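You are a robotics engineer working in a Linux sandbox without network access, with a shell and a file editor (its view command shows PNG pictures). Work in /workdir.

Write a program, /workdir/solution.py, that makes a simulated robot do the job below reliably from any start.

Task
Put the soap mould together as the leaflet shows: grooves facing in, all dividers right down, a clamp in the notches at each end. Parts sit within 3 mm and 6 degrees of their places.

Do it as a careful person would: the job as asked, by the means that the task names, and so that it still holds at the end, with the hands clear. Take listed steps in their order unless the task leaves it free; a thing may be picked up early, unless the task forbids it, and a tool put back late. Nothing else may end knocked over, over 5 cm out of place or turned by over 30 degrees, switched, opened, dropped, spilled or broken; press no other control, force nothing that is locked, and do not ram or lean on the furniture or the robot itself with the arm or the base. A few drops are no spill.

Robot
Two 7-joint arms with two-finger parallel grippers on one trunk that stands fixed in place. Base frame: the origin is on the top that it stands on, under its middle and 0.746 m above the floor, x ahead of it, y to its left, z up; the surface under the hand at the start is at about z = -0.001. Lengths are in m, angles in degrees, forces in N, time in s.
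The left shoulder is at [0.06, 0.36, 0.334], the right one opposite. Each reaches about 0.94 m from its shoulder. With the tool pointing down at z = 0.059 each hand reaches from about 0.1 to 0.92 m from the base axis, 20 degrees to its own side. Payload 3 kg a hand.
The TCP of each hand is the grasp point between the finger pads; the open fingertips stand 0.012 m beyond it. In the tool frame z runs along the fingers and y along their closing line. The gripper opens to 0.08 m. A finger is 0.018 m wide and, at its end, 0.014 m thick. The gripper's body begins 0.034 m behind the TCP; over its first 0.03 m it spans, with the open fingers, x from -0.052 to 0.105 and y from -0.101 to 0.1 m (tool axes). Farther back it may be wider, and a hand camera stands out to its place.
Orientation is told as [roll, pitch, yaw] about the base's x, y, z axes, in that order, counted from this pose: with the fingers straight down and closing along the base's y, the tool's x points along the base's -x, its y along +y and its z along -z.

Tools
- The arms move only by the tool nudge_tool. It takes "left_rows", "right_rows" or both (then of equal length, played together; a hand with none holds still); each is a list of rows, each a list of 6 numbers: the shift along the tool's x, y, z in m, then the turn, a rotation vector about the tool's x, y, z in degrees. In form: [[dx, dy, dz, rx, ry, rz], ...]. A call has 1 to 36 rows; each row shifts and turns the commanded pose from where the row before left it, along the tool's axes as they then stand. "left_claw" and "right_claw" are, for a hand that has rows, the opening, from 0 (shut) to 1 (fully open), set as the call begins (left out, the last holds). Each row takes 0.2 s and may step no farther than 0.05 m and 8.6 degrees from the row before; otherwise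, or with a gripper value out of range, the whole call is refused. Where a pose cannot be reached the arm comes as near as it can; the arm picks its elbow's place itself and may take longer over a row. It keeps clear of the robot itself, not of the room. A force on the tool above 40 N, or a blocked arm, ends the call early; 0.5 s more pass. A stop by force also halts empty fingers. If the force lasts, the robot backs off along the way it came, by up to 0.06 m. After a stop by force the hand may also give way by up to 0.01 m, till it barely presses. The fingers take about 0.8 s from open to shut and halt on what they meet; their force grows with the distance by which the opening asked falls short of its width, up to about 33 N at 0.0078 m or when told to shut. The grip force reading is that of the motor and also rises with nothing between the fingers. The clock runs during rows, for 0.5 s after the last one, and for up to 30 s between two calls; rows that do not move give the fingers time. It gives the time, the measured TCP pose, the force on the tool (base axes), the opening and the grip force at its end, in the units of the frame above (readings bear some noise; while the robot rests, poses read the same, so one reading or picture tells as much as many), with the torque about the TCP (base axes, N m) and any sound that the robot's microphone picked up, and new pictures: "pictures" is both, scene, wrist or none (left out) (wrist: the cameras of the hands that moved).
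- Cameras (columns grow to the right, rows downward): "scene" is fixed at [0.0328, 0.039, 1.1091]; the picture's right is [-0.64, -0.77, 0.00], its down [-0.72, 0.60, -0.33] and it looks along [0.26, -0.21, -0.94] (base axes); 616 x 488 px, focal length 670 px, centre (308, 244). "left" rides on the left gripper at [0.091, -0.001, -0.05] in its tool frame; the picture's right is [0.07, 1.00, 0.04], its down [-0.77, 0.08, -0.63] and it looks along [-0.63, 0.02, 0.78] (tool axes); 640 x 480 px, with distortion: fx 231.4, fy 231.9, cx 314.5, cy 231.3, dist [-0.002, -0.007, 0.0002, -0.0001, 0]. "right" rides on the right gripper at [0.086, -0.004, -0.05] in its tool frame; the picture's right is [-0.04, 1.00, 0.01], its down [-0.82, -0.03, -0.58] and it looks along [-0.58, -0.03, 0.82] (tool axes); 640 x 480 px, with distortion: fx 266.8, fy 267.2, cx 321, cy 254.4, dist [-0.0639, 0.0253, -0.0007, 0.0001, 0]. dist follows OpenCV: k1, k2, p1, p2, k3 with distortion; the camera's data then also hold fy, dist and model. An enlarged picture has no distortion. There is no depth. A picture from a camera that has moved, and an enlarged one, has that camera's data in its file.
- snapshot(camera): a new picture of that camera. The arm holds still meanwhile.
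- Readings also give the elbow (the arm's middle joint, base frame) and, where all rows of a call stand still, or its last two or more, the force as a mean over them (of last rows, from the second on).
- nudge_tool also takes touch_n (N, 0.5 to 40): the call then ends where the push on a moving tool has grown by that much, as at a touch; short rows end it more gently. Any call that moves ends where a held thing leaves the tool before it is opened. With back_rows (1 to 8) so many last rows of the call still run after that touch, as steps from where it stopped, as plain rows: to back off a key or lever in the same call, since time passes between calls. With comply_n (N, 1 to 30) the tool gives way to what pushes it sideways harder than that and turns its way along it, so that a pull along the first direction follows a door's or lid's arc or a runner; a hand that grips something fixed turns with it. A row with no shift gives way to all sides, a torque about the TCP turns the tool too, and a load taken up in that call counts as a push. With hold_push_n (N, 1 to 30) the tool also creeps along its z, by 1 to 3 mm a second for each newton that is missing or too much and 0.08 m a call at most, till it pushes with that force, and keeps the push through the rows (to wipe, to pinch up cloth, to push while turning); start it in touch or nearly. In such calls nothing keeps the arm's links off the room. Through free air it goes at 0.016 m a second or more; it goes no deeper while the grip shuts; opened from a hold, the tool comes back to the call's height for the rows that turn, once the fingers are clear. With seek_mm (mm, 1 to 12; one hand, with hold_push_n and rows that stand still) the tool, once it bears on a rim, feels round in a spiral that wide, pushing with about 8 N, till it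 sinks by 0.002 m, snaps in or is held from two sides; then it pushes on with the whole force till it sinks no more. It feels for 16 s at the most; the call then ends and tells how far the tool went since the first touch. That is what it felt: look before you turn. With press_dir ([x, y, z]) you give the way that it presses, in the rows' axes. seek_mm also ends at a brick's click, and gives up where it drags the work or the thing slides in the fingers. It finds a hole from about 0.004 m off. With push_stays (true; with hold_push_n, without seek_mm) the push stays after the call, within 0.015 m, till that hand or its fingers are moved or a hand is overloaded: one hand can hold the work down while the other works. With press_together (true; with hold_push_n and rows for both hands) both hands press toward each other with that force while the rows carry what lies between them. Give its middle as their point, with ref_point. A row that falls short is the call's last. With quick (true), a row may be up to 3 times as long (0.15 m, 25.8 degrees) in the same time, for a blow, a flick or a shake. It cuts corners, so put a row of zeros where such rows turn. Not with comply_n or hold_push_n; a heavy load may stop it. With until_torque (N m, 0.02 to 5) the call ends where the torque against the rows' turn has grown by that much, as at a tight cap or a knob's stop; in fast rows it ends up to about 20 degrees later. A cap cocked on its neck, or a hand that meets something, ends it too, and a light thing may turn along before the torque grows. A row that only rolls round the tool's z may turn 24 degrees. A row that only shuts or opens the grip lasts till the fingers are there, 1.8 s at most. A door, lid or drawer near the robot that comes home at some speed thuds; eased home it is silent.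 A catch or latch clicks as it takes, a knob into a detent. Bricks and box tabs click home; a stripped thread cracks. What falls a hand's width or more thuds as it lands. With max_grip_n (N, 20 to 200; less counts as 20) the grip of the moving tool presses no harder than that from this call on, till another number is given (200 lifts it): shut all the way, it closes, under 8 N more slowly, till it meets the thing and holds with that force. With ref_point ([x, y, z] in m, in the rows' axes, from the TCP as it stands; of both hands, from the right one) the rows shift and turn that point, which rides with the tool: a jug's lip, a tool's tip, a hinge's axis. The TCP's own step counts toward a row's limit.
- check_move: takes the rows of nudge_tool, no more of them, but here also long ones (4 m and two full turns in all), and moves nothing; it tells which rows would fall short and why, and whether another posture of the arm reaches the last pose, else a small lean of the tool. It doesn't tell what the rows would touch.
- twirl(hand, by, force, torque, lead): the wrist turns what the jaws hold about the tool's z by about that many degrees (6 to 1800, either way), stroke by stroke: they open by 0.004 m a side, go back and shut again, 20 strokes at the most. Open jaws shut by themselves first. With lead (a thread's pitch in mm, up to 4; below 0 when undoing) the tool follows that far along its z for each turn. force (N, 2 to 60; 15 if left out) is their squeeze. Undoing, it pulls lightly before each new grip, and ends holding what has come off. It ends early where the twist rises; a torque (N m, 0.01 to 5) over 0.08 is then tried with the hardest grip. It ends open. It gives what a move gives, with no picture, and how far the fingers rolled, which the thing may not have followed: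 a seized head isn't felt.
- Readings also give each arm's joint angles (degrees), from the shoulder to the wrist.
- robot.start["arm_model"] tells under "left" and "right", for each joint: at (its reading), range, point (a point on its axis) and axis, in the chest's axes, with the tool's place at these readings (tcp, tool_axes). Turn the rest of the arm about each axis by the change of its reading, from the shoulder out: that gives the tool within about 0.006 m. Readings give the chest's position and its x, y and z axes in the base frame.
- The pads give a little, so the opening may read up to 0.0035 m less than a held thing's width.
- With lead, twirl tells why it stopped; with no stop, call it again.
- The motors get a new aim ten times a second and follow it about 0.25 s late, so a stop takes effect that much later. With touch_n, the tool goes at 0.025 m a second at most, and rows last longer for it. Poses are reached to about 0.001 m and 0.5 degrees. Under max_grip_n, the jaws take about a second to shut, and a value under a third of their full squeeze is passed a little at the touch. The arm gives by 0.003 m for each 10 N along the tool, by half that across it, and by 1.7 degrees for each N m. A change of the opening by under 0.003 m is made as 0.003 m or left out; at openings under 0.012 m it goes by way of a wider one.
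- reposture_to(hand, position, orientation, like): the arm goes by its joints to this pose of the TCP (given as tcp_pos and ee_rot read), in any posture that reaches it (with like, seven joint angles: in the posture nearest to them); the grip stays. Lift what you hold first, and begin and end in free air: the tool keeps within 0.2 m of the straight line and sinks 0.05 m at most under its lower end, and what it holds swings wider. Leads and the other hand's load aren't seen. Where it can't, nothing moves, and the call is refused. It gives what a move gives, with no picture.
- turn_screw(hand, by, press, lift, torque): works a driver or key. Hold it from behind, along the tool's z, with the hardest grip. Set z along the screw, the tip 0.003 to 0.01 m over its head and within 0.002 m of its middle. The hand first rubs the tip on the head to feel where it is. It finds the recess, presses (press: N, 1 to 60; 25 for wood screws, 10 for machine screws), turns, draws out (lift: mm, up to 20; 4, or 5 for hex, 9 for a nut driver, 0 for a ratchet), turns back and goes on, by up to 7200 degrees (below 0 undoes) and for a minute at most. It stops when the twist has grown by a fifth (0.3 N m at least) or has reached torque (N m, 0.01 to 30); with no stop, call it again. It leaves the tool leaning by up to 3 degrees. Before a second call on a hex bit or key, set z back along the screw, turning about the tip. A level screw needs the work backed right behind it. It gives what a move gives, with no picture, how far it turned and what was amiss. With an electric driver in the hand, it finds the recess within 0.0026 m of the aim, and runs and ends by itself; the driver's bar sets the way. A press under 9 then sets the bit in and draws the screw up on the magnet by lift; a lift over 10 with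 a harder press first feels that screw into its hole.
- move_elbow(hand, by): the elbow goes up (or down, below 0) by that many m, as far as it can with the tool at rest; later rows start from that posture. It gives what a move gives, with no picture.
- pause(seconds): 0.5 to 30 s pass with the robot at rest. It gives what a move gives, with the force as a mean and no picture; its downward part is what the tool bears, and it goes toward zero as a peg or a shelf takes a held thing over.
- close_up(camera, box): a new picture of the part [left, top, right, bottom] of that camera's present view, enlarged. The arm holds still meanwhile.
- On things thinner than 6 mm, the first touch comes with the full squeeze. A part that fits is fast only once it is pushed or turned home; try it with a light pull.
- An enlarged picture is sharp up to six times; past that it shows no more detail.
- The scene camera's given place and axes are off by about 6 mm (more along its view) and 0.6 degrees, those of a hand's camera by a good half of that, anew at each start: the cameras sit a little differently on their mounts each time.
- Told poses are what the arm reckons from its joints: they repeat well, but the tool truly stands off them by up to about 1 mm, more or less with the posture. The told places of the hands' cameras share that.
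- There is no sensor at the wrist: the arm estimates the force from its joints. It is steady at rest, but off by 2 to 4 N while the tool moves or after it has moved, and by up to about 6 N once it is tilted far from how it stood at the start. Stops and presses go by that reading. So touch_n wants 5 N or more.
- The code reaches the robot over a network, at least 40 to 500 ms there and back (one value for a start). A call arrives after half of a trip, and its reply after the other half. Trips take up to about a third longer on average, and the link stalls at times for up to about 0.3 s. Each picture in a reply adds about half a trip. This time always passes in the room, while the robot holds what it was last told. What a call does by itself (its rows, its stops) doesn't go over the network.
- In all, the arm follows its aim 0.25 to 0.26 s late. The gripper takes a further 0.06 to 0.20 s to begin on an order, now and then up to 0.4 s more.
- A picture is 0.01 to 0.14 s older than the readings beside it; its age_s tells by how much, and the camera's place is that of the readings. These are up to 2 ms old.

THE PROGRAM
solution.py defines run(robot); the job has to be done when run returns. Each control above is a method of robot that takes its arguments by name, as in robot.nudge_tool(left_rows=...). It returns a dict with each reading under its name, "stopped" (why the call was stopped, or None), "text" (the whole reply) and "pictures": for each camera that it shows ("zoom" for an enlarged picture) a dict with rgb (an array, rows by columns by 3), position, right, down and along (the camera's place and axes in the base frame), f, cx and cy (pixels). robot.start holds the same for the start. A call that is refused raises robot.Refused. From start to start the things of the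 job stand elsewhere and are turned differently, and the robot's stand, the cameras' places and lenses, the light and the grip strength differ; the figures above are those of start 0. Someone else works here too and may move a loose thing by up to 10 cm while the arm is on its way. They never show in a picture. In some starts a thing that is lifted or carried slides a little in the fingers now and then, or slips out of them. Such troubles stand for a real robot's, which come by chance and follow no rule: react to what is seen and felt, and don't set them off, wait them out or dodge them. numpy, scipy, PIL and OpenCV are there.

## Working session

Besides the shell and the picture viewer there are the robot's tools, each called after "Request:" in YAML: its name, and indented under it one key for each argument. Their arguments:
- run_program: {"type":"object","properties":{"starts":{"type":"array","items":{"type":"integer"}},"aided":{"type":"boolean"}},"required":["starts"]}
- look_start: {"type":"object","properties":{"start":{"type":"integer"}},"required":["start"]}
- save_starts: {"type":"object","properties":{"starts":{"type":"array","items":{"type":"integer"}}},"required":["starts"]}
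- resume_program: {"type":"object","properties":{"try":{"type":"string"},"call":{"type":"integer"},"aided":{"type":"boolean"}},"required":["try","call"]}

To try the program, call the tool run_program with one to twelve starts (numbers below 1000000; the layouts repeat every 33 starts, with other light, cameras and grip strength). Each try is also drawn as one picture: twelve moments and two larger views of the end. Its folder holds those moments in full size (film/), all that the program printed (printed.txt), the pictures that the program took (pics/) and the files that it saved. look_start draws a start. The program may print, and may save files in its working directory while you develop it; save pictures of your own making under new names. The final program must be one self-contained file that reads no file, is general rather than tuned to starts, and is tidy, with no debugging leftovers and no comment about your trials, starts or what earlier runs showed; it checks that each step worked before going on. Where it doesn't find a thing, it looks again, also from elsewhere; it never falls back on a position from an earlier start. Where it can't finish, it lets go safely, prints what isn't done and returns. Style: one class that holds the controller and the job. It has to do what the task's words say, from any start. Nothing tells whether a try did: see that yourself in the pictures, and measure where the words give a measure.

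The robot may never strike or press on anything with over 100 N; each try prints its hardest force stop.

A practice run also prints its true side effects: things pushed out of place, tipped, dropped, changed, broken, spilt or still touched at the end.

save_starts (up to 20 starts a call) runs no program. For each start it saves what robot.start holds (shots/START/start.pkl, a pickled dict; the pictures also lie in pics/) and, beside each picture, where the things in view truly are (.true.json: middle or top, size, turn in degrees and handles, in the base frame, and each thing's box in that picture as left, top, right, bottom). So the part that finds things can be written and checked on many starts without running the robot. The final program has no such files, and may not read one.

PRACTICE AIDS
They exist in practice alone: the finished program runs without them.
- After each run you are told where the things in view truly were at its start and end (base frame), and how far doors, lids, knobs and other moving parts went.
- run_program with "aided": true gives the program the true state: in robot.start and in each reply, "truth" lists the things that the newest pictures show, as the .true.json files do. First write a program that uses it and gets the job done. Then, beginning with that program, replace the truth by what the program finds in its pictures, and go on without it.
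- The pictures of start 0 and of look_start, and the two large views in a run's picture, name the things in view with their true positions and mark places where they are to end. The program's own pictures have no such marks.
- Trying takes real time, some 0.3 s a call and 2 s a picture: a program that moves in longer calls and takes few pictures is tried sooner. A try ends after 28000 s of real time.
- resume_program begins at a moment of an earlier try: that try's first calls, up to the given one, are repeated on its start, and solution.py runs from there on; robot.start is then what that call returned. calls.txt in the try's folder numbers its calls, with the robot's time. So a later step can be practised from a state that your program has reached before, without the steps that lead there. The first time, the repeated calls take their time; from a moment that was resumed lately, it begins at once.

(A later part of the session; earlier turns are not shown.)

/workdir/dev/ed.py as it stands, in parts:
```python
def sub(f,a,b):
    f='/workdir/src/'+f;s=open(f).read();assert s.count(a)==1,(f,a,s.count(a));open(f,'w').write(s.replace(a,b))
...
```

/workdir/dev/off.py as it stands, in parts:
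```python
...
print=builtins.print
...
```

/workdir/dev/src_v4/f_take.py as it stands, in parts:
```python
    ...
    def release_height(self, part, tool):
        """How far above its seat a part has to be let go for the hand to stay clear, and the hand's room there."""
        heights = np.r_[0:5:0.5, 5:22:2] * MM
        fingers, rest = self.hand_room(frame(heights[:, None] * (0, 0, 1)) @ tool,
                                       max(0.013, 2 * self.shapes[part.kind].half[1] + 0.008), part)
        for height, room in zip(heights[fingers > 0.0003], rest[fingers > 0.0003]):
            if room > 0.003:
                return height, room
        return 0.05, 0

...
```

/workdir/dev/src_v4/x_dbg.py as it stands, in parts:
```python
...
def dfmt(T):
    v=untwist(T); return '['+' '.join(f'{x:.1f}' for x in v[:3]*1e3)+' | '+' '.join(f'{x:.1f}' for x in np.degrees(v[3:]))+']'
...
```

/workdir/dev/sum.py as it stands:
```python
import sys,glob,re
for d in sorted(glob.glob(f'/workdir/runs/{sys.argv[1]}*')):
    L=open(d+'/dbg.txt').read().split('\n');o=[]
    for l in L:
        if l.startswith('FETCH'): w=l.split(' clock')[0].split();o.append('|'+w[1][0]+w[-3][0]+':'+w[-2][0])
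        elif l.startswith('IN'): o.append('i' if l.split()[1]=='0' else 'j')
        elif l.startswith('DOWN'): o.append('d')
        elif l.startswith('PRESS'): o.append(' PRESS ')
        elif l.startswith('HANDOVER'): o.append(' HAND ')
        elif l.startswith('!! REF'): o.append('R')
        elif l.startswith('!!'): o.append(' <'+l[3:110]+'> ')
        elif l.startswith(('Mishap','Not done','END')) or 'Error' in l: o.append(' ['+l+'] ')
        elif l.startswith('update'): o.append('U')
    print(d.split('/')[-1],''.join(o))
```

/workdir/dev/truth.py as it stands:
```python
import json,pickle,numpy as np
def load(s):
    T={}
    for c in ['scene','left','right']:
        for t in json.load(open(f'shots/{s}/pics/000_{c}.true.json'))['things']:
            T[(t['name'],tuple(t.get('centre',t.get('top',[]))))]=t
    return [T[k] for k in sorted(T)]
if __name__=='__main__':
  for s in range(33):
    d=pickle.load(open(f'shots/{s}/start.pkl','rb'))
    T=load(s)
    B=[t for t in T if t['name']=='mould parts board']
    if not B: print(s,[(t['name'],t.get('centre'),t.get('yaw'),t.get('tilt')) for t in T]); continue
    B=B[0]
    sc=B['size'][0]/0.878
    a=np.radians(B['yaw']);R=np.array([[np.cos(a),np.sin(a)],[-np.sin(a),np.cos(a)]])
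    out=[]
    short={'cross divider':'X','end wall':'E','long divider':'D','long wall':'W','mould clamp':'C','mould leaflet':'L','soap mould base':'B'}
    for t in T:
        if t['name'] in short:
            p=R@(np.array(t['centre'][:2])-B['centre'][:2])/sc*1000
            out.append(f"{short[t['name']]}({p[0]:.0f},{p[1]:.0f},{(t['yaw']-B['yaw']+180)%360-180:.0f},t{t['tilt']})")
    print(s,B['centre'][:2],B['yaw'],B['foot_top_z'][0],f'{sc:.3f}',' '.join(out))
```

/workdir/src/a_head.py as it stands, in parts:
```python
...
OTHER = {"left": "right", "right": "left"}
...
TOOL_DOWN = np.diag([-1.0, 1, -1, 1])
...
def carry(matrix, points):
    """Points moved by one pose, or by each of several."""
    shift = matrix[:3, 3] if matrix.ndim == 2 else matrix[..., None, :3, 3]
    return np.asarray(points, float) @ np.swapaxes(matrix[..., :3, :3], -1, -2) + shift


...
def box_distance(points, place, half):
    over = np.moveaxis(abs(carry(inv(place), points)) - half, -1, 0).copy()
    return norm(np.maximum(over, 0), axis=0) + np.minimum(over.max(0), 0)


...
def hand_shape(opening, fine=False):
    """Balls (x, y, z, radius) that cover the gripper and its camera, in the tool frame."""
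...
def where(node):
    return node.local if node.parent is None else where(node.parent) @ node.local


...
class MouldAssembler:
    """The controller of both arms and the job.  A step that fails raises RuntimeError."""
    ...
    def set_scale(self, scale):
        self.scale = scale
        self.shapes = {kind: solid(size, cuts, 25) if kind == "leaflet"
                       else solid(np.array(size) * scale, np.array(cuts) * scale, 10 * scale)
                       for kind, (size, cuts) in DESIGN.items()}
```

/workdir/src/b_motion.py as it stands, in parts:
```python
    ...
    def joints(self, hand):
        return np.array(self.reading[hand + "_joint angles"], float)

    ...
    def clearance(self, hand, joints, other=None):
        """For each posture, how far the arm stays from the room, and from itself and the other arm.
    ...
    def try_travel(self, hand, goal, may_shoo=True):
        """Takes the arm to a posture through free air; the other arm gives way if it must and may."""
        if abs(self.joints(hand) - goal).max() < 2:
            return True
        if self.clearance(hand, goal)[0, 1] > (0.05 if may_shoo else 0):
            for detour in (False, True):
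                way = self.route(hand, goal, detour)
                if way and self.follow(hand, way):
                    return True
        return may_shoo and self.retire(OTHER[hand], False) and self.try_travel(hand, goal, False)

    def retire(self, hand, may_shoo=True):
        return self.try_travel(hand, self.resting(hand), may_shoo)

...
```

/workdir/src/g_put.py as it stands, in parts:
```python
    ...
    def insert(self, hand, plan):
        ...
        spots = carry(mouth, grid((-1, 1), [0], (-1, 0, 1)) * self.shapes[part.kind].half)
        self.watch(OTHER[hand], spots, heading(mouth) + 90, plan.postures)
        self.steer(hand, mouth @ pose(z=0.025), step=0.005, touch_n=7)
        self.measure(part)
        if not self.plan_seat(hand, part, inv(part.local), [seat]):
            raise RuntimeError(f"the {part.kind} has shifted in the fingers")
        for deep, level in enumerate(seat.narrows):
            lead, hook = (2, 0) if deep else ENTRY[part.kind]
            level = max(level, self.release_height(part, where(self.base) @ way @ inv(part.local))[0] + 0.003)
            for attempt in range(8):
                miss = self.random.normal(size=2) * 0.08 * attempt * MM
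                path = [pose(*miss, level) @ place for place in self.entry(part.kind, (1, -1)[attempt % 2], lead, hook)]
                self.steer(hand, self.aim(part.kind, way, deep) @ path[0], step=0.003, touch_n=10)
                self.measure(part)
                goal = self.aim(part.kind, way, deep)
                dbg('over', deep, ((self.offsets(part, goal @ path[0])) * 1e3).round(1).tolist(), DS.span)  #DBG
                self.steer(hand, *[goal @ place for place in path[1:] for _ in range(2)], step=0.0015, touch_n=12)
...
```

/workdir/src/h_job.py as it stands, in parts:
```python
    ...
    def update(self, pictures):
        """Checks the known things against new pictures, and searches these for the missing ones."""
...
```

Request:
run_program:
  starts: [109,112,105,77,80,81]
  aided: true

```text
start 109: the program ran to its end; ended at 868 s after 597 calls; force stops 0; side effects: none; picture: runs/030_start109/film.png
truly, at the start (base frame, m): soap mould base middle [0.313, 0.119, 0.01], turned -90.0 degrees; long wall middle [0.333, 0.409, 0.024], turned 90.0 degrees; end wall middle [0.303, -0.054, 0.021], turned 0.0 degrees; mould clamp middle [0.317, -0.239, 0.014], turned 81.0 degrees; long wall middle [0.286, 0.409, 0.024], turned -90.0 degrees; end wall middle [0.303, -0.091, 0.021], turned 180.0 degrees; mould clamp middle [0.232, -0.327, 0.004], turned -143.0 degrees; long divider middle [0.386, 0.399, 0.025], turned -90.0 degrees; cross divider middle [0.303, -0.126, 0.025], turned 0.0 degrees; cross divider middle [0.303, -0.16, 0.025], turned 0.0 degrees; cross divider middle [0.302, -0.193, 0.025], turned 0.0 degrees; mould leaflet middle [0.57, 0.106, 0.123], turned -90.0 degrees; carboy pump middle [0.957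, 0.04, 0.253], slid to -0.0 (shut 0.0, open 0.03); lantern button middle [0.901, -0.497, 0.152], slid to -0.0 (shut 0.0, open 0.005); rechargeable lantern middle [0.95, -0.492, 0.213], turned -84.0 degrees
truly, at the end (base frame, m): soap mould base middle [0.313, 0.119, 0.01], turned -90.0 degrees; long wall middle [0.376, 0.119, 0.036], turned 90.0 degrees; end wall middle [0.312, 0.028, 0.039], turned 0.0 degrees; mould clamp middle [0.313, 0.009, 0.051], turned -91.0 degrees; long wall middle [0.25, 0.12, 0.036], turned -90.0 degrees; end wall middle [0.313, 0.21, 0.039], turned 180.0 degrees; mould clamp middle [0.313, 0.23, 0.051], turned -90.0 degrees; long divider middle [0.313, 0.119, 0.044], turned -90.0 degrees; cross divider middle [0.313, 0.163, 0.044], turned 180.0 degrees; cross divider middle [0.313, 0.119, 0.044], turned 0.0 degrees; cross divider middle [0.313, 0.075, 0.044], turned 180.0 degrees
truly, parts that move: carboy pump slides from 0 (shut) to 30 (open) mm: -0 at the start, -0 to -0 on the way, -0 at the end; lantern button slides from 0 (shut) to 5 (open) mm: -0 at the start, -0 to -0 on the way, -0 at the end

start 112: the program ran to its end; ended at 791 s after 561 calls; force stops 0; side effects: none; picture: runs/030_start112/film.png
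truly, at the start (base frame, m): soap mould base middle [0.266, 0.017, 0.009], turned -5.0 degrees; long wall middle [0.339, 0.232, 0.024], turned 82.0 degrees; end wall middle [0.247, -0.217, 0.02], turned -8.0 degrees; mould clamp middle [0.222, -0.405, 0.014], turned 98.0 degrees; long wall middle [0.294, 0.238, 0.024], turned -98.0 degrees; end wall middle [0.241, -0.253, 0.02], turned 172.0 degrees; mould clamp middle [0.214, -0.509, 0.009], turned 131.0 degrees; long divider middle [0.39, 0.215, 0.025], turned -98.0 degrees; cross divider middle [0.237, -0.288, 0.025], turned -8.0 degrees; cross divider middle [0.232, -0.32, 0.025], turned -8.0 degrees; cross divider middle [0.227, -0.353, 0.025], turned -8.0 degrees; mould leaflet middle [0.528, -0.087, 0.124], turned -99.0 degrees; mould parts board middle [0.298, -0.052, 0.002], turned -98.0 degrees
truly, at the end (base frame, m): soap mould base middle [0.267, 0.017, 0.009], turned -5.0 degrees; long wall middle [0.271, 0.079, 0.034], turned 175.0 degrees; end wall middle [0.355, 0.009, 0.039], turned 85.0 degrees; mould clamp middle [0.374, 0.008, 0.051], turned 175.0 degrees; long wall middle [0.26, -0.045, 0.034], turned -5.0 degrees; end wall middle [0.176, 0.024, 0.037], turned -95.0 degrees; mould clamp middle [0.157, 0.026, 0.049], turned 175.0 degrees; long divider middle [0.266, 0.017, 0.042], turned -5.0 degrees; cross divider middle [0.222, 0.021, 0.042], turned -95.0 degrees; cross divider middle [0.266, 0.017, 0.042], turned -95.0 degrees; cross divider middle [0.309, 0.013, 0.043], turned 85.0 degrees; lantern button middle [0.714, -0.704, 0.156], slid to -0.0 (shut 0.0, open 0.005); rechargeable lantern middle [0.768, -0.713, 0.223], turned -100.0 degrees
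truly, parts that move: lantern button slides from 0 (shut) to 5 (open) mm: -0 at the start, -0 to -0 on the way, -0 at the end; carboy pump slides from 0 (shut) to 30 (open) mm: -0 at the start, -0 to -0 on the way, -0 at the end

start 105: the program ran to its end; ended at 1001 s after 753 calls; force stops 0; side effects: none; picture: runs/030_start105/film.png
truly, at the start (base frame, m): soap mould base middle [0.263, 0.112, 0.017], turned 171.0 degrees; long wall middle [0.279, 0.384, 0.033], turned 93.0 degrees; end wall middle [0.273, -0.106, 0.029], turned 3.0 degrees; mould clamp middle [0.273, -0.294, 0.022], turned -76.0 degrees; long wall middle [0.23, 0.382, 0.033], turned -87.0 degrees; end wall middle [0.275, -0.146, 0.029], turned -177.0 degrees; mould clamp middle [0.246, -0.368, 0.016], turned 138.0 degrees; long divider middle [0.336, 0.377, 0.034], turned -87.0 degrees; cross divider middle [0.277, -0.183, 0.034], turned 3.0 degrees; cross divider middle [0.279, -0.218, 0.034], turned 3.0 degrees; cross divider middle [0.301, -0.247, 0.033], turned 1.0 degrees; mould leaflet middle [0.526, 0.089, 0.13], turned -87.0 degrees; carboy pump middle [0.921, 0.074, 0.259], slid to -0.0 (shut 0.0, open 0.03); mould parts board middle [0.294, 0.078, 0.008], turned -87.0 degrees
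truly, at the end (base frame, m): soap mould base middle [0.263, 0.112, 0.017], turned 171.0 degrees; long wall middle [0.274, 0.178, 0.044], turned 171.0 degrees; end wall middle [0.358, 0.097, 0.048], turned 80.0 degrees; mould clamp middle [0.378, 0.094, 0.061], turned 171.0 degrees; long wall middle [0.251, 0.046, 0.043], turned -9.0 degrees; end wall middle [0.167, 0.127, 0.046], turned -99.0 degrees; mould clamp middle [0.147, 0.13, 0.059], turned -10.0 degrees; long divider middle [0.262, 0.112, 0.052], turned -9.0 degrees; cross divider middle [0.308, 0.105, 0.053], turned 80.0 degrees; cross divider middle [0.262, 0.112, 0.052], turned -100.0 degrees; cross divider middle [0.217, 0.12, 0.052], turned -100.0 degrees
truly, parts that move: carboy pump slides from 0 (shut) to 30 (open) mm: -0 at the start, -0 to -0 on the way, -0 at the end; lantern button slides from 0 (shut) to 5 (open) mm: -0 at the start, -0 to -0 on the way, -0 at the end; emergency lamp crank turns from 0 (shut) to 360 (open) degrees: 0 at the start, 0 to 0 on the way, 0 at the end

start 77: the program ran to its end; ended at 696 s after 560 calls; force stops 0; side effects: none; picture: runs/030_start77/film.png
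truly, at the start (base frame, m): soap mould base middle [0.3, 0.127, 0.017], turned -97.0 degrees; long wall middle [0.353, 0.44, 0.032], turned 83.0 degrees; end wall middle [0.262, -0.04, 0.028], turned -7.0 degrees; mould clamp middle [0.222, -0.228, 0.021], turned 93.0 degrees; long wall middle [0.304, 0.446, 0.032], turned -97.0 degrees; end wall middle [0.258, -0.079, 0.028], turned 173.0 degrees; mould clamp middle [0.234, -0.284, 0.021], turned 81.0 degrees; long divider middle [0.407, 0.423, 0.032], turned -97.0 degrees; cross divider middle [0.253, -0.116, 0.032], turned -7.0 degrees; cross divider middle [0.248, -0.151, 0.032], turned -7.0 degrees; cross divider middle [0.244, -0.186, 0.032], turned -7.0 degrees; mould leaflet middle [0.544, 0.108, 0.129], turned -97.0 degrees; mould parts board middle [0.315, 0.137, 0.007], turned -97.0 degrees; rechargeable lantern middle [0.813, -0.448, 0.223], turned -117.0 degrees; carboy pump middle [0.922, -0.007, 0.258], slid to -0.0 (shut 0.0, open 0.03)
truly, at the end (base frame, m): soap mould base middle [0.3, 0.127, 0.017], turned -97.0 degrees; long wall middle [0.366, 0.118, 0.043], turned 83.0 degrees; end wall middle [0.288, 0.031, 0.047], turned -7.0 degrees; mould clamp middle [0.315, 0.242, 0.06], turned 83.0 degrees; long wall middle [0.234, 0.135, 0.043], turned -97.0 degrees; end wall middle [0.313, 0.222, 0.047], turned 173.0 degrees; mould clamp middle [0.285, 0.011, 0.06], turned 83.0 degrees; long divider middle [0.3, 0.127, 0.052], turned 83.0 degrees; cross divider middle [0.306, 0.172, 0.052], turned -7.0 degrees; cross divider middle [0.294, 0.08, 0.052], turned 173.0 degrees; cross divider middle [0.3, 0.126, 0.052], turned -7.0 degrees; emergency lamp crank middle [0.743, -0.683, 0.183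], turned to 0.0 degrees (shut 0.0, open 360.0)
truly, parts that move: carboy pump slides from 0 (shut) to 30 (open) mm: -0 at the start, -0 to -0 on the way, -0 at the end; emergency lamp crank turns from 0 (shut) to 360 (open) degrees: 0 at the start, 0 to 0 on the way, 0 at the end

start 80: the program ran to its end; ended at 855 s after 651 calls; force stops 0; side effects: none; picture: runs/030_start80/film.png
truly, at the start (base frame, m): soap mould base middle [0.321, 0.052, 0.015], turned -79.0 degrees; long wall middle [0.316, 0.332, 0.029], turned 95.0 degrees; end wall middle [0.332, -0.115, 0.025], turned 8.0 degrees; mould clamp middle [0.36, -0.305, 0.018], turned 110.0 degrees; long wall middle [0.248, 0.337, 0.029], turned -82.0 degrees; end wall middle [0.337, -0.152, 0.025], turned -172.0 degrees; mould clamp middle [0.38, -0.374, 0.013], turned -45.0 degrees; long divider middle [0.347, 0.342, 0.029], turned -82.0 degrees; cross divider middle [0.342, -0.186, 0.029], turned 8.0 degrees; cross divider middle [0.347, -0.219, 0.029], turned 8.0 degrees; cross divider middle [0.351, -0.252, 0.029], turned 8.0 degrees; mould leaflet middle [0.564, 0.092, 0.128], turned -82.0 degrees; mould parts board middle [0.335, 0.059, 0.006], turned -82.0 degrees; carboy pump middle [0.942, 0.108, 0.257], slid to -0.0 (shut 0.0, open 0.03)
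truly, at the end (base frame, m): soap mould base middle [0.321, 0.052, 0.015], turned -79.0 degrees; long wall middle [0.259, 0.04, 0.04], turned -79.0 degrees; end wall middle [0.339, -0.037, 0.043], turned 11.0 degrees; mould clamp middle [0.342, -0.056, 0.055], turned -79.0 degrees; long wall middle [0.382, 0.064, 0.04], turned 101.0 degrees; end wall middle [0.304, 0.141, 0.043], turned -169.0 degrees; mould clamp middle [0.3, 0.159, 0.055], turned -79.0 degrees; long divider middle [0.321, 0.052, 0.048], turned 101.0 degrees; cross divider middle [0.33, 0.009, 0.048], turned 11.0 degrees; cross divider middle [0.321, 0.052, 0.048], turned -169.0 degrees; cross divider middle [0.313, 0.095, 0.048], turned 11.0 degrees
truly, parts that move: carboy pump slides from 0 (shut) to 30 (open) mm: -0 at the start, -0 to -0 on the way, -0 at the end

start 81: the program ran to its end; ended at 702 s after 528 calls; force stops 1, the hardest at 40 N; side effects: none; picture: runs/030_start81/film.png
truly, at the start (base frame, m): soap mould base middle [0.306, -0.025, 0.018], turned -82.0 degrees; long wall middle [0.27, 0.276, 0.032], turned -81.0 degrees; end wall middle [0.313, -0.181, 0.029], turned 9.0 degrees; mould clamp middle [0.355, -0.347, 0.022], turned 107.0 degrees; long wall middle [0.225, 0.269, 0.032], turned -81.0 degrees; end wall middle [0.318, -0.217, 0.029], turned -171.0 degrees; mould clamp middle [0.287, -0.441, 0.017], turned 103.0 degrees; long divider middle [0.32, 0.274, 0.033], turned -81.0 degrees; cross divider middle [0.324, -0.252, 0.033], turned 9.0 degrees; cross divider middle [0.329, -0.284, 0.033], turned 9.0 degrees; cross divider middle [0.334, -0.317, 0.033], turned 9.0 degrees; mould leaflet middle [0.549, 0.014, 0.132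], turned -80.0 degrees; carboy pump middle [0.946, 0.032, 0.261], slid to -0.0 (shut 0.0, open 0.03)
truly, at the end (base frame, m): soap mould base middle [0.306, -0.025, 0.018], turned -82.0 degrees; long wall middle [0.368, -0.015, 0.043], turned 98.0 degrees; end wall middle [0.319, -0.114, 0.047], turned 8.0 degrees; mould clamp middle [0.292, 0.084, 0.059], turned 98.0 degrees; long wall middle [0.244, -0.033, 0.043], turned -82.0 degrees; end wall middle [0.294, 0.065, 0.047], turned -172.0 degrees; mould clamp middle [0.322, -0.133, 0.059], turned 98.0 degrees; long divider middle [0.306, -0.024, 0.052], turned -82.0 degrees; cross divider middle [0.301, 0.018, 0.052], turned -172.0 degrees; cross divider middle [0.312, -0.068, 0.052], turned 8.0 degrees; cross divider middle [0.306, -0.024, 0.052], turned -172.0 degrees
truly, parts that move: carboy pump slides from 0 (shut) to 30 (open) mm: -0 at the start, -0 to -0 on the way, -0 at the end; lantern button slides from 0 (shut) to 5 (open) mm: -0 at the start, -0 to -0 on the way, -0 at the end
```

```bash
cd /workdir && python dev/sum.py 030
```

```text
030_start105 |lw:rid|lw:l HAND id|ew:lid|ew:rid|ld:rid|cd:lijd|cd:rijd|cd:l [Mishap: the cross divider is not where it was] UU|cd:l [Mishap: the fingers missed the cross divider] UU|cd:l [Mishap: the fingers missed the cross divider] UU|cd:l [Mishap: the fingers missed the cross divider] UU|cd:lijd|cc:lij|cc:lijU [END real 1102 cpu 110 call 753 OK [1.5 2. ]] 
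030_start109 |lw:rid|lw:rid|ew:l <170 nudge_tool stopped in row 4 (left hand): the held thing left the tool; the commanded pose is now the me>  [Mishap: the end wall has slipped out of the fingers] UU|ew:lid|ew:rid|ld:lid|cd:lijd|cd:lijdd|cd:rijd|cc:lij|cc:rRijdU [END real 999 cpu 76 call 597 OK [1.3 0.8]] 
030_start112 |lw:rid|lw:rid|ew:lid|ew:rid|ld:lid|cd:lijdd|cd:lijd|cd:rijd|cc:rij|cc:rRij [END real 984 cpu 116 call 561 OK [1.7 2. ]] 
030_start77 |lw:lid|lw:lRid|ew:rid|ew:rid|ld:lid|cd:lijd|cd:lijd|cd:lijd|cc:lijj|cc:lijU [END real 928 cpu 80 call 560 OK [1.5 0.3]] 
030_start80 |lw:rid|lw:r <134 nudge_tool stopped in row 3 (right hand): the held thing left the tool; the commanded pose is now the m>  [Mishap: the long wall has slipped out of the fingers] U|lw:rid|ew:lid|ew:rid|ld:r <314 nudge_tool stopped in row 5 (right hand): the held thing left the tool; the commanded pose is now the m>  [Mishap: the long divider has slipped out of the fingers] UU|ld:r HAND id|cd:lijd|cd:lijd|cd:lijd|cc:lij|cc:lijU [END real 995 cpu 122 call 651 OK [1.2 0.1]] 
030_start81 |lw:rid|lw:rid|ew:lid|ew:lid|ld:rid|cd:lijd|cd:lijd|cd:lijd|cc:lij|cc:rij <501 nudge_tool stopped in row 1 (right hand): the force on the tool passed its limit at 40 N (the readings > U [END real 846 cpu 73 call 528 OK [1.5 1. ]] 
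```

```bash
cd /workdir && tail -n 16 runs/030_start81/dbg.txt | cut -c1-330; echo; sed -n '495,506p' runs/030_start81/calls.txt | cut -c1-260; echo; tail -n 16 runs/030_start112/dbg.txt | cut -c1-420; tail -n 8 runs/030_start112/calls.txt | cut -c1-200
```

```text
  pull 1.9 [0.6 0.5 0.1]
   m 64 86 84 0 74 0 73 92 72 90 0 81 inhand [0.3 0.1 0.5 | 0.3 -0.5 -0.1] miss [0.2 -0.1 -0.3 | -0.2 -0.0 -0.0] F [[2.0, 0.8, 0.0]] 
   m 65 92 88 0 77 0 73 90 71 92 0 84 inhand [0.1 -0.1 -0.0 | 0.1 -0.1 0.1] miss [-0.4 0.5 0.1 | 0.4 -0.2 0.0] F [[0.9, -0.1, 0.1]] 
over 0 [[-0.0, -0.2, -0.1], [-0.0, -0.3, -0.1]] ([125.4, 0.3, 0.4], [-0.2, -0.2, 7.5])
   m 66 76 87 0 71 0 75 88 79 93 0 87 inhand [0.3 0.1 0.1 | 0.1 0.0 -0.1] miss [0.6 -0.0 0.1 | -0.1 0.2 0.0] F [[1.6, -0.3, 0.1]] 
IN   0 0 [[0.4, 0.1, -4.0], [0.4, -0.4, -3.7]] ([124.7, 0.3, 0.5], [-0.4, -0.1, 7.6])
   m 67 77 81 0 73 0 71 89 74 92 0 83 inhand [-0.1 0.0 -0.0 | -0.1 0.0 -0.0] miss [-0.6 -0.7 -0.2 | 0.0 0.1 -0.3] F [[1.3, 0.3, 0.6]] 
over 1 [[0.0, 0.4, -0.1], [0.0, 1.0, 0.3]] ([124.7, 0.3, 0.5], [-0.5, -0.1, 7.6])
   m 68 81 81 0 78 0 76 90 84 95 0 89 inhand [-0.1 -0.0 -0.0 | -0.2 -0.0 -0.0] miss [0.2 0.8 -1.0 | -0.1 -0.1 -0.1] F [[0.6, -0.2, 0.5]] 
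IN   1 0 [[0.3, -1.1, -2.6], [0.3, -0.6, -3.1]] ([124.9, 0.2, 0.6], [-0.4, -0.2, 7.6])
!! 501 nudge_tool stopped in row 1 (right hand): the force on the tool passed its limit at 40 N (the readings are from after the stop); the commanded pose is now the measured one | []
   m 69 80 88 0 91 0 79 87 81 0 0 89 inhand [0.2 1.1 -4.5 | 0.3 -0.3 -0.3] miss [-0.0 0.1 0.5 | 0.1 -0.1 0.1] F [] 
SEAT True [[0.1, 0.2, -0.0], [0.1, 0.1, 0.4]]
update 70 6 base:66/375 end wa:85/178 cross :87/163 long d:71/286 end wa:80/156 long w:72/369 cross :89/187 long w:73/364 cross :89/172 clamp:81/213 clamp:84/189
base None; leaflet None; end wall [-0.3 -0.1 0.2 | -0.5 -0.1 0.1]; cross divider [-0.2 0.2 0.0 | 0.4 0.1 0.1]; long divider [0.6 -0.1 0.2 | -0.2 0.1 -0.1]; end wall [-0.1 -0.1 -0.1 | 0.7 0.0 0.1]; long wall [0.7 -0.1 0.0 | -0.2 0.1 -0.2]; cross divider [0.1 -0.6 0.2 | 0.4 0.1 0.2]; long wall [-0.4 -0.4 -0.2 | 0.0 -0.0 -0.1]; cro
END real 846 cpu 73 call 528 OK [1.5 1. ]

495 652.6 s close_up
496 656.4 s nudge_tool
497 656.6 s close_up
498 656.9 s close_up
499 657.2 s close_up
500 657.5 s close_up
501 658.8 s nudge_tool
502 660.3 s nudge_tool
503 661.4 s nudge_tool
504 662.9 s nudge_tool
505 663.1 s close_up
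506 663.5 s close_up

  pull 3.2 [ 0.4 -0.1 -1.1]
!! REFUSED reposture_to it found no way there; nothing moved
    right [-9.0, 6.0, -4.0, 155.0, 154.0, -32.0, -30.0] -> [-5.0, -18.0, -1.0, 158.0, 92.0, 3.0, -47.0] other [-31.0, 51.0, 85.0, 107.0, -45.0, 83.0, -136.0] [ 0.474 -0.478  0.254] [ 58.  81. 109. 111. 110. 109. 108. 106.]
   m 65 78 88 93 87 0 0 0 79 72 83 74 inhand [1.8 -0.3 -0.6 | -0.6 -4.0 0.0] miss [-0.4 0.5 -0.3 | 0.1 -0.1 -0.3] F [[-0.8, 0.6, 0.1]] 
   m 66 80 93 93 77 0 0 0 74 72 83 76 inhand [0.0 0.0 0.1 | 0.1 -0.1 0.1] miss [0.1 0.3 0.5 | -0.2 0.0 -0.1] F [[0.2, -1.4, -0.4]] 
over 0 [[-0.3, -0.8, -0.9], [-0.3, 0.1, -0.5]] ([125.3, -0.1, 0.2], [-0.0, 0.7, 7.2])
   m 67 70 92 94 77 0 0 0 72 62 86 64 inhand [-0.3 -0.0 -0.1 | -0.3 0.0 -0.0] miss [0.0 0.2 -0.5 | 0.3 -0.2 -0.0] F [[0.3, -0.8, -1.9]] 
IN   0 0 [[0.4, 0.1, -2.8], [0.4, -0.4, -3.6]] ([124.6, -0.2, 0.3], [-0.1, 0.8, 7.2])
   m 68 70 92 94 77 0 0 0 71 67 85 64 inhand [0.1 0.3 0.1 | -0.4 0.0 -0.3] miss [0.3 -1.0 0.4 | 0.1 -0.0 0.2] F [[0.1, -0.9, -1.0]] 
over 1 [[0.3, 1.4, -0.4], [0.3, 0.5, -0.4]] ([124.6, -0.1, 0.2], [-0.1, 0.9, 7.2])
   m 69 69 91 96 77 0 0 0 71 81 88 66 inhand [-0.1 -0.2 -0.1 | 0.4 -0.1 0.2] miss [-0.4 0.7 -0.4 | -0.0 -0.1 -0.1] F [[-0.6, 1.0, 1.2]] 
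IN   1 0 [[-0.3, -1.0, -2.7], [-0.3, -0.2, -3.1]] ([124.6, -0.1, 0.2], [-0.3, 0.9, 7.1])
   m 70 72 89 0 71 0 0 0 79 72 83 81 inhand [0.2 0.6 -5.4 | 0.4 -0.1 -0.7] miss [0.2 0.0 0.4 | -0.0 -0.0 0.0] F [] 
SEAT True [[-0.4, 1.6, -0.2], [-0.4, 0.6, -0.4]]
base None; leaflet None; cross divider [0.1 0.0 0.2 | -1.1 -0.0 -0.1]; clamp [-0.4 0.9 -0.3 | 0.8 0.1 -0.4]; cross divider [0.1 0.6 0.3 | 0.4 0.1 -0.2]; end wall [-0.0 -0.9 -0.2 | -1.8 0.0 0.0]; clamp [-0.6 -0.8 0.1 | -1.0 0.0 -0.2]; end wall [0.7 0.6 0.0 | -0.2 -0.0 -0.1]; cross divider [0.7 0.7 0.2 | 0.4 -0.1 -0.1]; long wall [0.7 -0.1 0.1 | 1.2 0.2 0.3]; long wall [-0.6 -0.1 -0.0 | -0.8 -0.1 0.2]; long divider [0.
END real 984 cpu 116 call 561 OK [1.7 2. ]
553 753.0 s close_up
554 753.3 s close_up
555 753.6 s close_up
556 780.5 s reposture_to
557 784.2 s reposture_to
558 785.5 s nudge_tool
559 788.5 s reposture_to
560 791.3 s reposture_to
```

```bash
cd /workdir && awk '/is not where it was/{f=1} f' runs/030_start105/dbg.txt | head -n 48 | cut -c1-260; grep -B3 'is not where it was' runs/030_start105/dbg.txt | cut -c1-200; grep -n 'cross' runs/030_start105/dbg.txt | head -8 | cut -c1-200
```

```text
Mishap: the cross divider is not where it was
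    real 680 cpu 75 call 412
update 50 6 base:81/12 clamp:80/224 cross :21/276 clamp:68/248
  choose cross divider [-5, -10]
found cross divider 0.4 0.39 261.0 err[0.9 -13.1 -11.1 | 14.2 -1.1 -0.4]
  choose cross divider [-3, -10]
found cross divider 0.36 0.38 143.0 err[-91.6 105.0 -12.9 | -5.7 7.2 -89.3]
  choose cross divider [-8, -6]
found cross divider 0.35 0.33 90.0 err[238.5 42.5 -3.5 | -172.5 0.9 -1.8]
  choose cross divider [0, -1]
found cross divider 0.33 0.33 135.0 err[154.3 118.4 -0.4 | -2.1 -0.6 89.1]
  choose cross divider [141, 107]
found cross divider 0.86 0.86 308.5 err[0.1 1.3 -0.5 | 55.4 -0.2 -0.1]
update 51 6 base:66/481 long w:78/506 long w:79/472 long d:77/293 cross :89/156 end wa:89/166 cross :92/158 end wa:89/154 cross :71/23
FETCH cross divider left 31.5 clock 565.2 real 718 cpu 81 call 447
grasp 52 left cross divider 0.88 54.5 [-0.6 -0.4 0.4 | 0.6 -0.1 0.1]
  grip [-41.5 0.0 20.6 | 0.0 32.0 0.0] -55 short [-0.2 -0.0 -13.4 | 0.0 0.0 0.0]
  width 0.021 0.003 0.1 [2.6, 0.1, 1.6]
Mishap: the fingers missed the cross divider
    real 725 cpu 81 call 454
update 53 6 base:55/77 long w:91/17 cross :84/2 end wa:92/2 clamp:74/246 clamp:78/228 cross :86/315
update 54 6 base:63/518 long w:73/488 long w:78/472 long d:79/309 cross :93/160 end wa:80/180 cross :93/154 end wa:86/150 cross :72/19
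FETCH cross divider left 48.6 clock 647.5 real 768 cpu 86 call 495
grasp 55 left cross divider 0.88 54.5 [0.2 -0.3 0.5 | -0.2 0.7 -0.2]
  grip [-41.5 0.0 18.7 | 0.0 0.0 0.0] -56 short [-0.3 -1.0 -10.0 | 0.3 -0.3 0.1]
  width 0.0215 0.003 0.1 [0.2, 0.6, -0.1]
Mishap: the fingers missed the cross divider
    real 776 cpu 86 call 502
update 56 6 base:56/105 long w:74/16 clamp:80/252 clamp:77/228 cross :85/304
update 57 6 base:61/499 long w:76/492 long w:78/476 long d:79/308 cross :94/144 end wa:93/164 cross :93/154 end wa:86/155 cross :67/9
FETCH cross divider left 42.4 clock 728.5 real 818 cpu 90 call 538
grasp 58 left cross divider 0.91 53.5 [-0.2 -0.3 0.4 | 0.7 -0.4 -0.1]
  grip [53.3 0.0 20.6 | 49.6 0.0 173.0] -55 short [0.6 1.3 -4.3 | -0.3 -0.2 0.4]
  width 0.022 0.003 0.0 [2.6, -0.1, 0.5]
Mishap: the fingers missed the cross divider
    real 827 cpu 90 call 545
update 59 6 base:61/96 long w:72/6 clamp:80/242 clamp:76/228 cross :87/308
update 60 6 base:61/474 long w:74/484 long w:79/512 long d:79/314 cross :94/160 end wa:81/160 cross :93/162 end wa:84/148
FETCH cross divider left 53.8 clock 800.2 real 868 cpu 94 call 583
grasp 61 left cross divider 0.9 53.5 [-0.6 -0.1 0.6 | 0.0 -0.1 -0.1]
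  grip [53.3 0.0 20.6 | 49.6 0.0 173.0] -55 short [-0.1 1.0 -3.6 | -0.3 -0.1 -0.0]
  width 0.0029 0.003 28.8 [1.9, -4.6, 0.5]
  pull 0.5 [ 1.5  0.  -0.8]
   m 62 59 79 89 88 86 88 87 0 88 inhand [-2.0 -0.7 -0.4 | -0.2 -0.5 0.7] miss [-0.1 0.0 0.5 | -0.1 0.1 0.0] F [[0.5, 0.3, 0.3]] 
   m 63 73 71 85 91 90 90 59 0 88 inhand [0.2 0.1 0.1 | -0.1 -0.0 -0.1] miss [0.2 0.6 -0.2 | 0.2 -0.1 -0.0] F [[1.5, 1.2, -0.2]] 
over 0 [[0.1, -0.3, 0.2], [0.1, -0.6, -0.1]] ([133.5, -0.1, -0.4], [-0.7, 0.9, 15.5])
   m 64 73 70 83 91 89 93 49 0 90 inhand [0.2 -0.1 -0.2 | -0.1 -0.1 0.1] miss [-0.6 0.0 -0.7 | 0.1 0.0 -0.1] F [[2.0, 1.3, 0.2]] 
IN   0 0 [[-0.1, -0.3, -2.9], [-0.1, 0.1, -2.8]] ([133.4, -0.5, -0.5], [-0.6, 0.9, 15.6])
SEAT True [[-0.9, 0.2, 0.0], [-0.9, 0.6, -0.2]]
FETCH cross divider left 5.0 clock 497.0 real 674 cpu 75 call 407
grasp 49 left cross divider 0.09 48.5 [0.0 0.0 -0.0 | 0.0 0.0 0.0]
Mishap: the cross divider is not where it was
9:  choose cross divider [158, 141]
10:found cross divider 0.67 0.66 593.0 err[-1.1 0.2 -2.0 | -3.7 -0.4 -0.2]
13:  choose cross divider [170, 138]
14:found cross divider 0.65 0.69 583.5 err[-1.0 0.7 -1.5 | -0.9 6.0 179.8]
19:  choose cross divider [137, 109]
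20:found cross divider 0.57 0.62 552.0 err[-0.9 1.0 -1.3 | 10.9 -0.8 -0.3]
29:   cross divider 0.8 err[-0.1 0.1 -1.2 | -3.9 -0.1 -0.2]
31:   cross divider 0.81 err[0.2 0.7 -1.2 | -0.2 6.4 179.7]
```

```bash
cd /workdir && export OPENBLAS_NUM_THREADS=1 && tail -n 21 runs/030_start81/dbg.txt | head -n 6 | cut -c1-250; cat dev/v.py; cat > /tmp/t11.py <<'E'
exec(open('dev/off.py').read())
import glob
st,P=pickle.load(open(glob.glob('runs/030_start81/d068*')[0],'rb'))
m=MouldAssembler.__new__(MouldAssembler);vars(m).update(st);m.set_scale(m.scale)
part=m.held['right'];T=where(m.tool['right'])
print(m.scale,dfmt(inv(where(m.base))@T@TOOL_DOWN),part.width,m.joints('right'),m.joints('left'),m.clearance('right',m.joints('right')))
for op in (part.width,part.width+.008):
    B=hand_shape(op,True)
    for t in m.things:
        d=box_distance(carry(T,B[:,:3]),where(t),m.shapes[t.kind].half)-B[:,3]
        if d.min()<.01: print(op,t.kind,round(d.min()*1e3,1),B[d.argmin()]*1e3)
E
python /tmp/t11.py
```

```text
SEAT True [[-0.3, -0.2, 0.2], [-0.3, 0.2, -0.3]]
FETCH clamp right 8.2 clock 595.3 real 752 cpu 66 call 460
grasp 63 right clamp 0.83 42.0 [-0.8 -0.1 -0.4 | -0.3 0.5 0.0]
  grip [20.4 0.0 19.7 | 49.6 0.0 173.0] 0 short [0.5 -0.2 0.0 | -0.1 -0.2 -0.0]
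  width 0.0143 0.0148 28.9 [1.7, 0.6, 1.9]
  pull 1.9 [0.6 0.5 0.1]
# python dev/v.py cols run:n[:i,j] ...
exec(open('dev/off.py').read())
ims=[]
for a in sys.argv[2:]:
    r,n,*k=a.split(':');m,P=state(f'runs/{r}/d{int(n):03d}_*')
    for i in (map(int,k[0].split(',')) if k and k[0] else range(len(P))): ims.append(overlay(m,P[i],[] if len(k)>1 else [t for t in m.things if t.kind!='leaflet']))
sheet(ims,int(sys.argv[1]))
0.9257695524556917 [-110.1 -20.6 64.0 | 26.0 -25.5 87.6] 0.0143 [  27.9   14.6    5.6  141.6   14.5   55.2 -166.3] [  55.1   -8.2   -4.7  151.7 -112.7   -7.2  101.6] [[-0.01  0.05]]
0.0143 end wall 0.9 [  8.   -16.15  11.     1.  ]
0.0143 long divider 5.5 [ -8.   -20.15  11.     1.  ]
0.0143 clamp -0.3 [-4.   -8.15 11.    1.  ]
0.0223 end wall 0.9 [  8.   -16.15  11.     1.  ]
0.0223 long divider 5.5 [ -8.   -24.15  11.     1.  ]
0.0223 clamp 3.7 [ -4.   -12.15  11.     1.  ]
```

```bash
cd /workdir && export OPENBLAS_NUM_THREADS=1 && cat > /tmp/e2.py <<'E'
exec(open('/workdir/dev/ed.py').read())
sub('f_take.py','heights[fingers > 0.0003], rest[fingers > 0.0003]','heights[fingers > 0.0012], rest[fingers > 0.0012]')
sub('g_put.py','inv(part.local))[0] + 0.003)','inv(part.local))[0] + 0.0035)')
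sub('b_motion.py','''        return may_shoo and self.retire(OTHER[hand], False) and self.try_travel(hand, goal, False)
''','''        if not may_shoo:
            return False
        if not self.retire(OTHER[hand], False) and self.retire(hand, False):
            self.retire(OTHER[hand], False)
        return self.try_travel(hand, goal, False)
''')
E
python /tmp/e2.py; ./mk.sh;  (python dev/fake.py 13 15 > /tmp/o1.txt 2>&1 & python dev/fake.py 4 21 > /tmp/o2.txt 2>&1; wait); cat /tmp/o1.txt /tmp/o2.txt
```

```text
1702 solution.py
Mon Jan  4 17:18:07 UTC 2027
13 56s lw:r0.0 w28 lw:r2.1 w27 ew:l7.3 w26 ew:r12.9 w25 ld:r0.1 w30 cd:l6.9 w26 cd:l8.1 w27 cd:r9.0 w26 cc:r11.7 w37 cc:r14.5 w27 
15 28s lw:r4.8 w35 lw:r8.6 w28 ew:l2.7 w38 ew:l3.0 w28 ld:r1.2 w26 cd:l0.8 w30 cd:l1.2 w29 cd:l1.2 w32 cc:l3.1 w31 cc:r8.1 w26 
4 46s lw:r1.2 w31 lw:r3.7 w30 ew:l4.1 w28 ew:l6.4 w31 ld:r0.0 w30 cd:l3.3 w25 cd:l5.0 w29 cd:r7.7 w26 cc:r9.2 w37 cc:r11.7 w28 
21 33s lw:r5.9 w25 lw:r9.1 w26 ew:l0.0 w32 ew:r5.3 w27 ld:l2.2 w35 cd:l0.8 w29 cd:l0.8 w31 cd:l2.1 w29 cc:l4.5 w30 cc:l10.0 w28 
```

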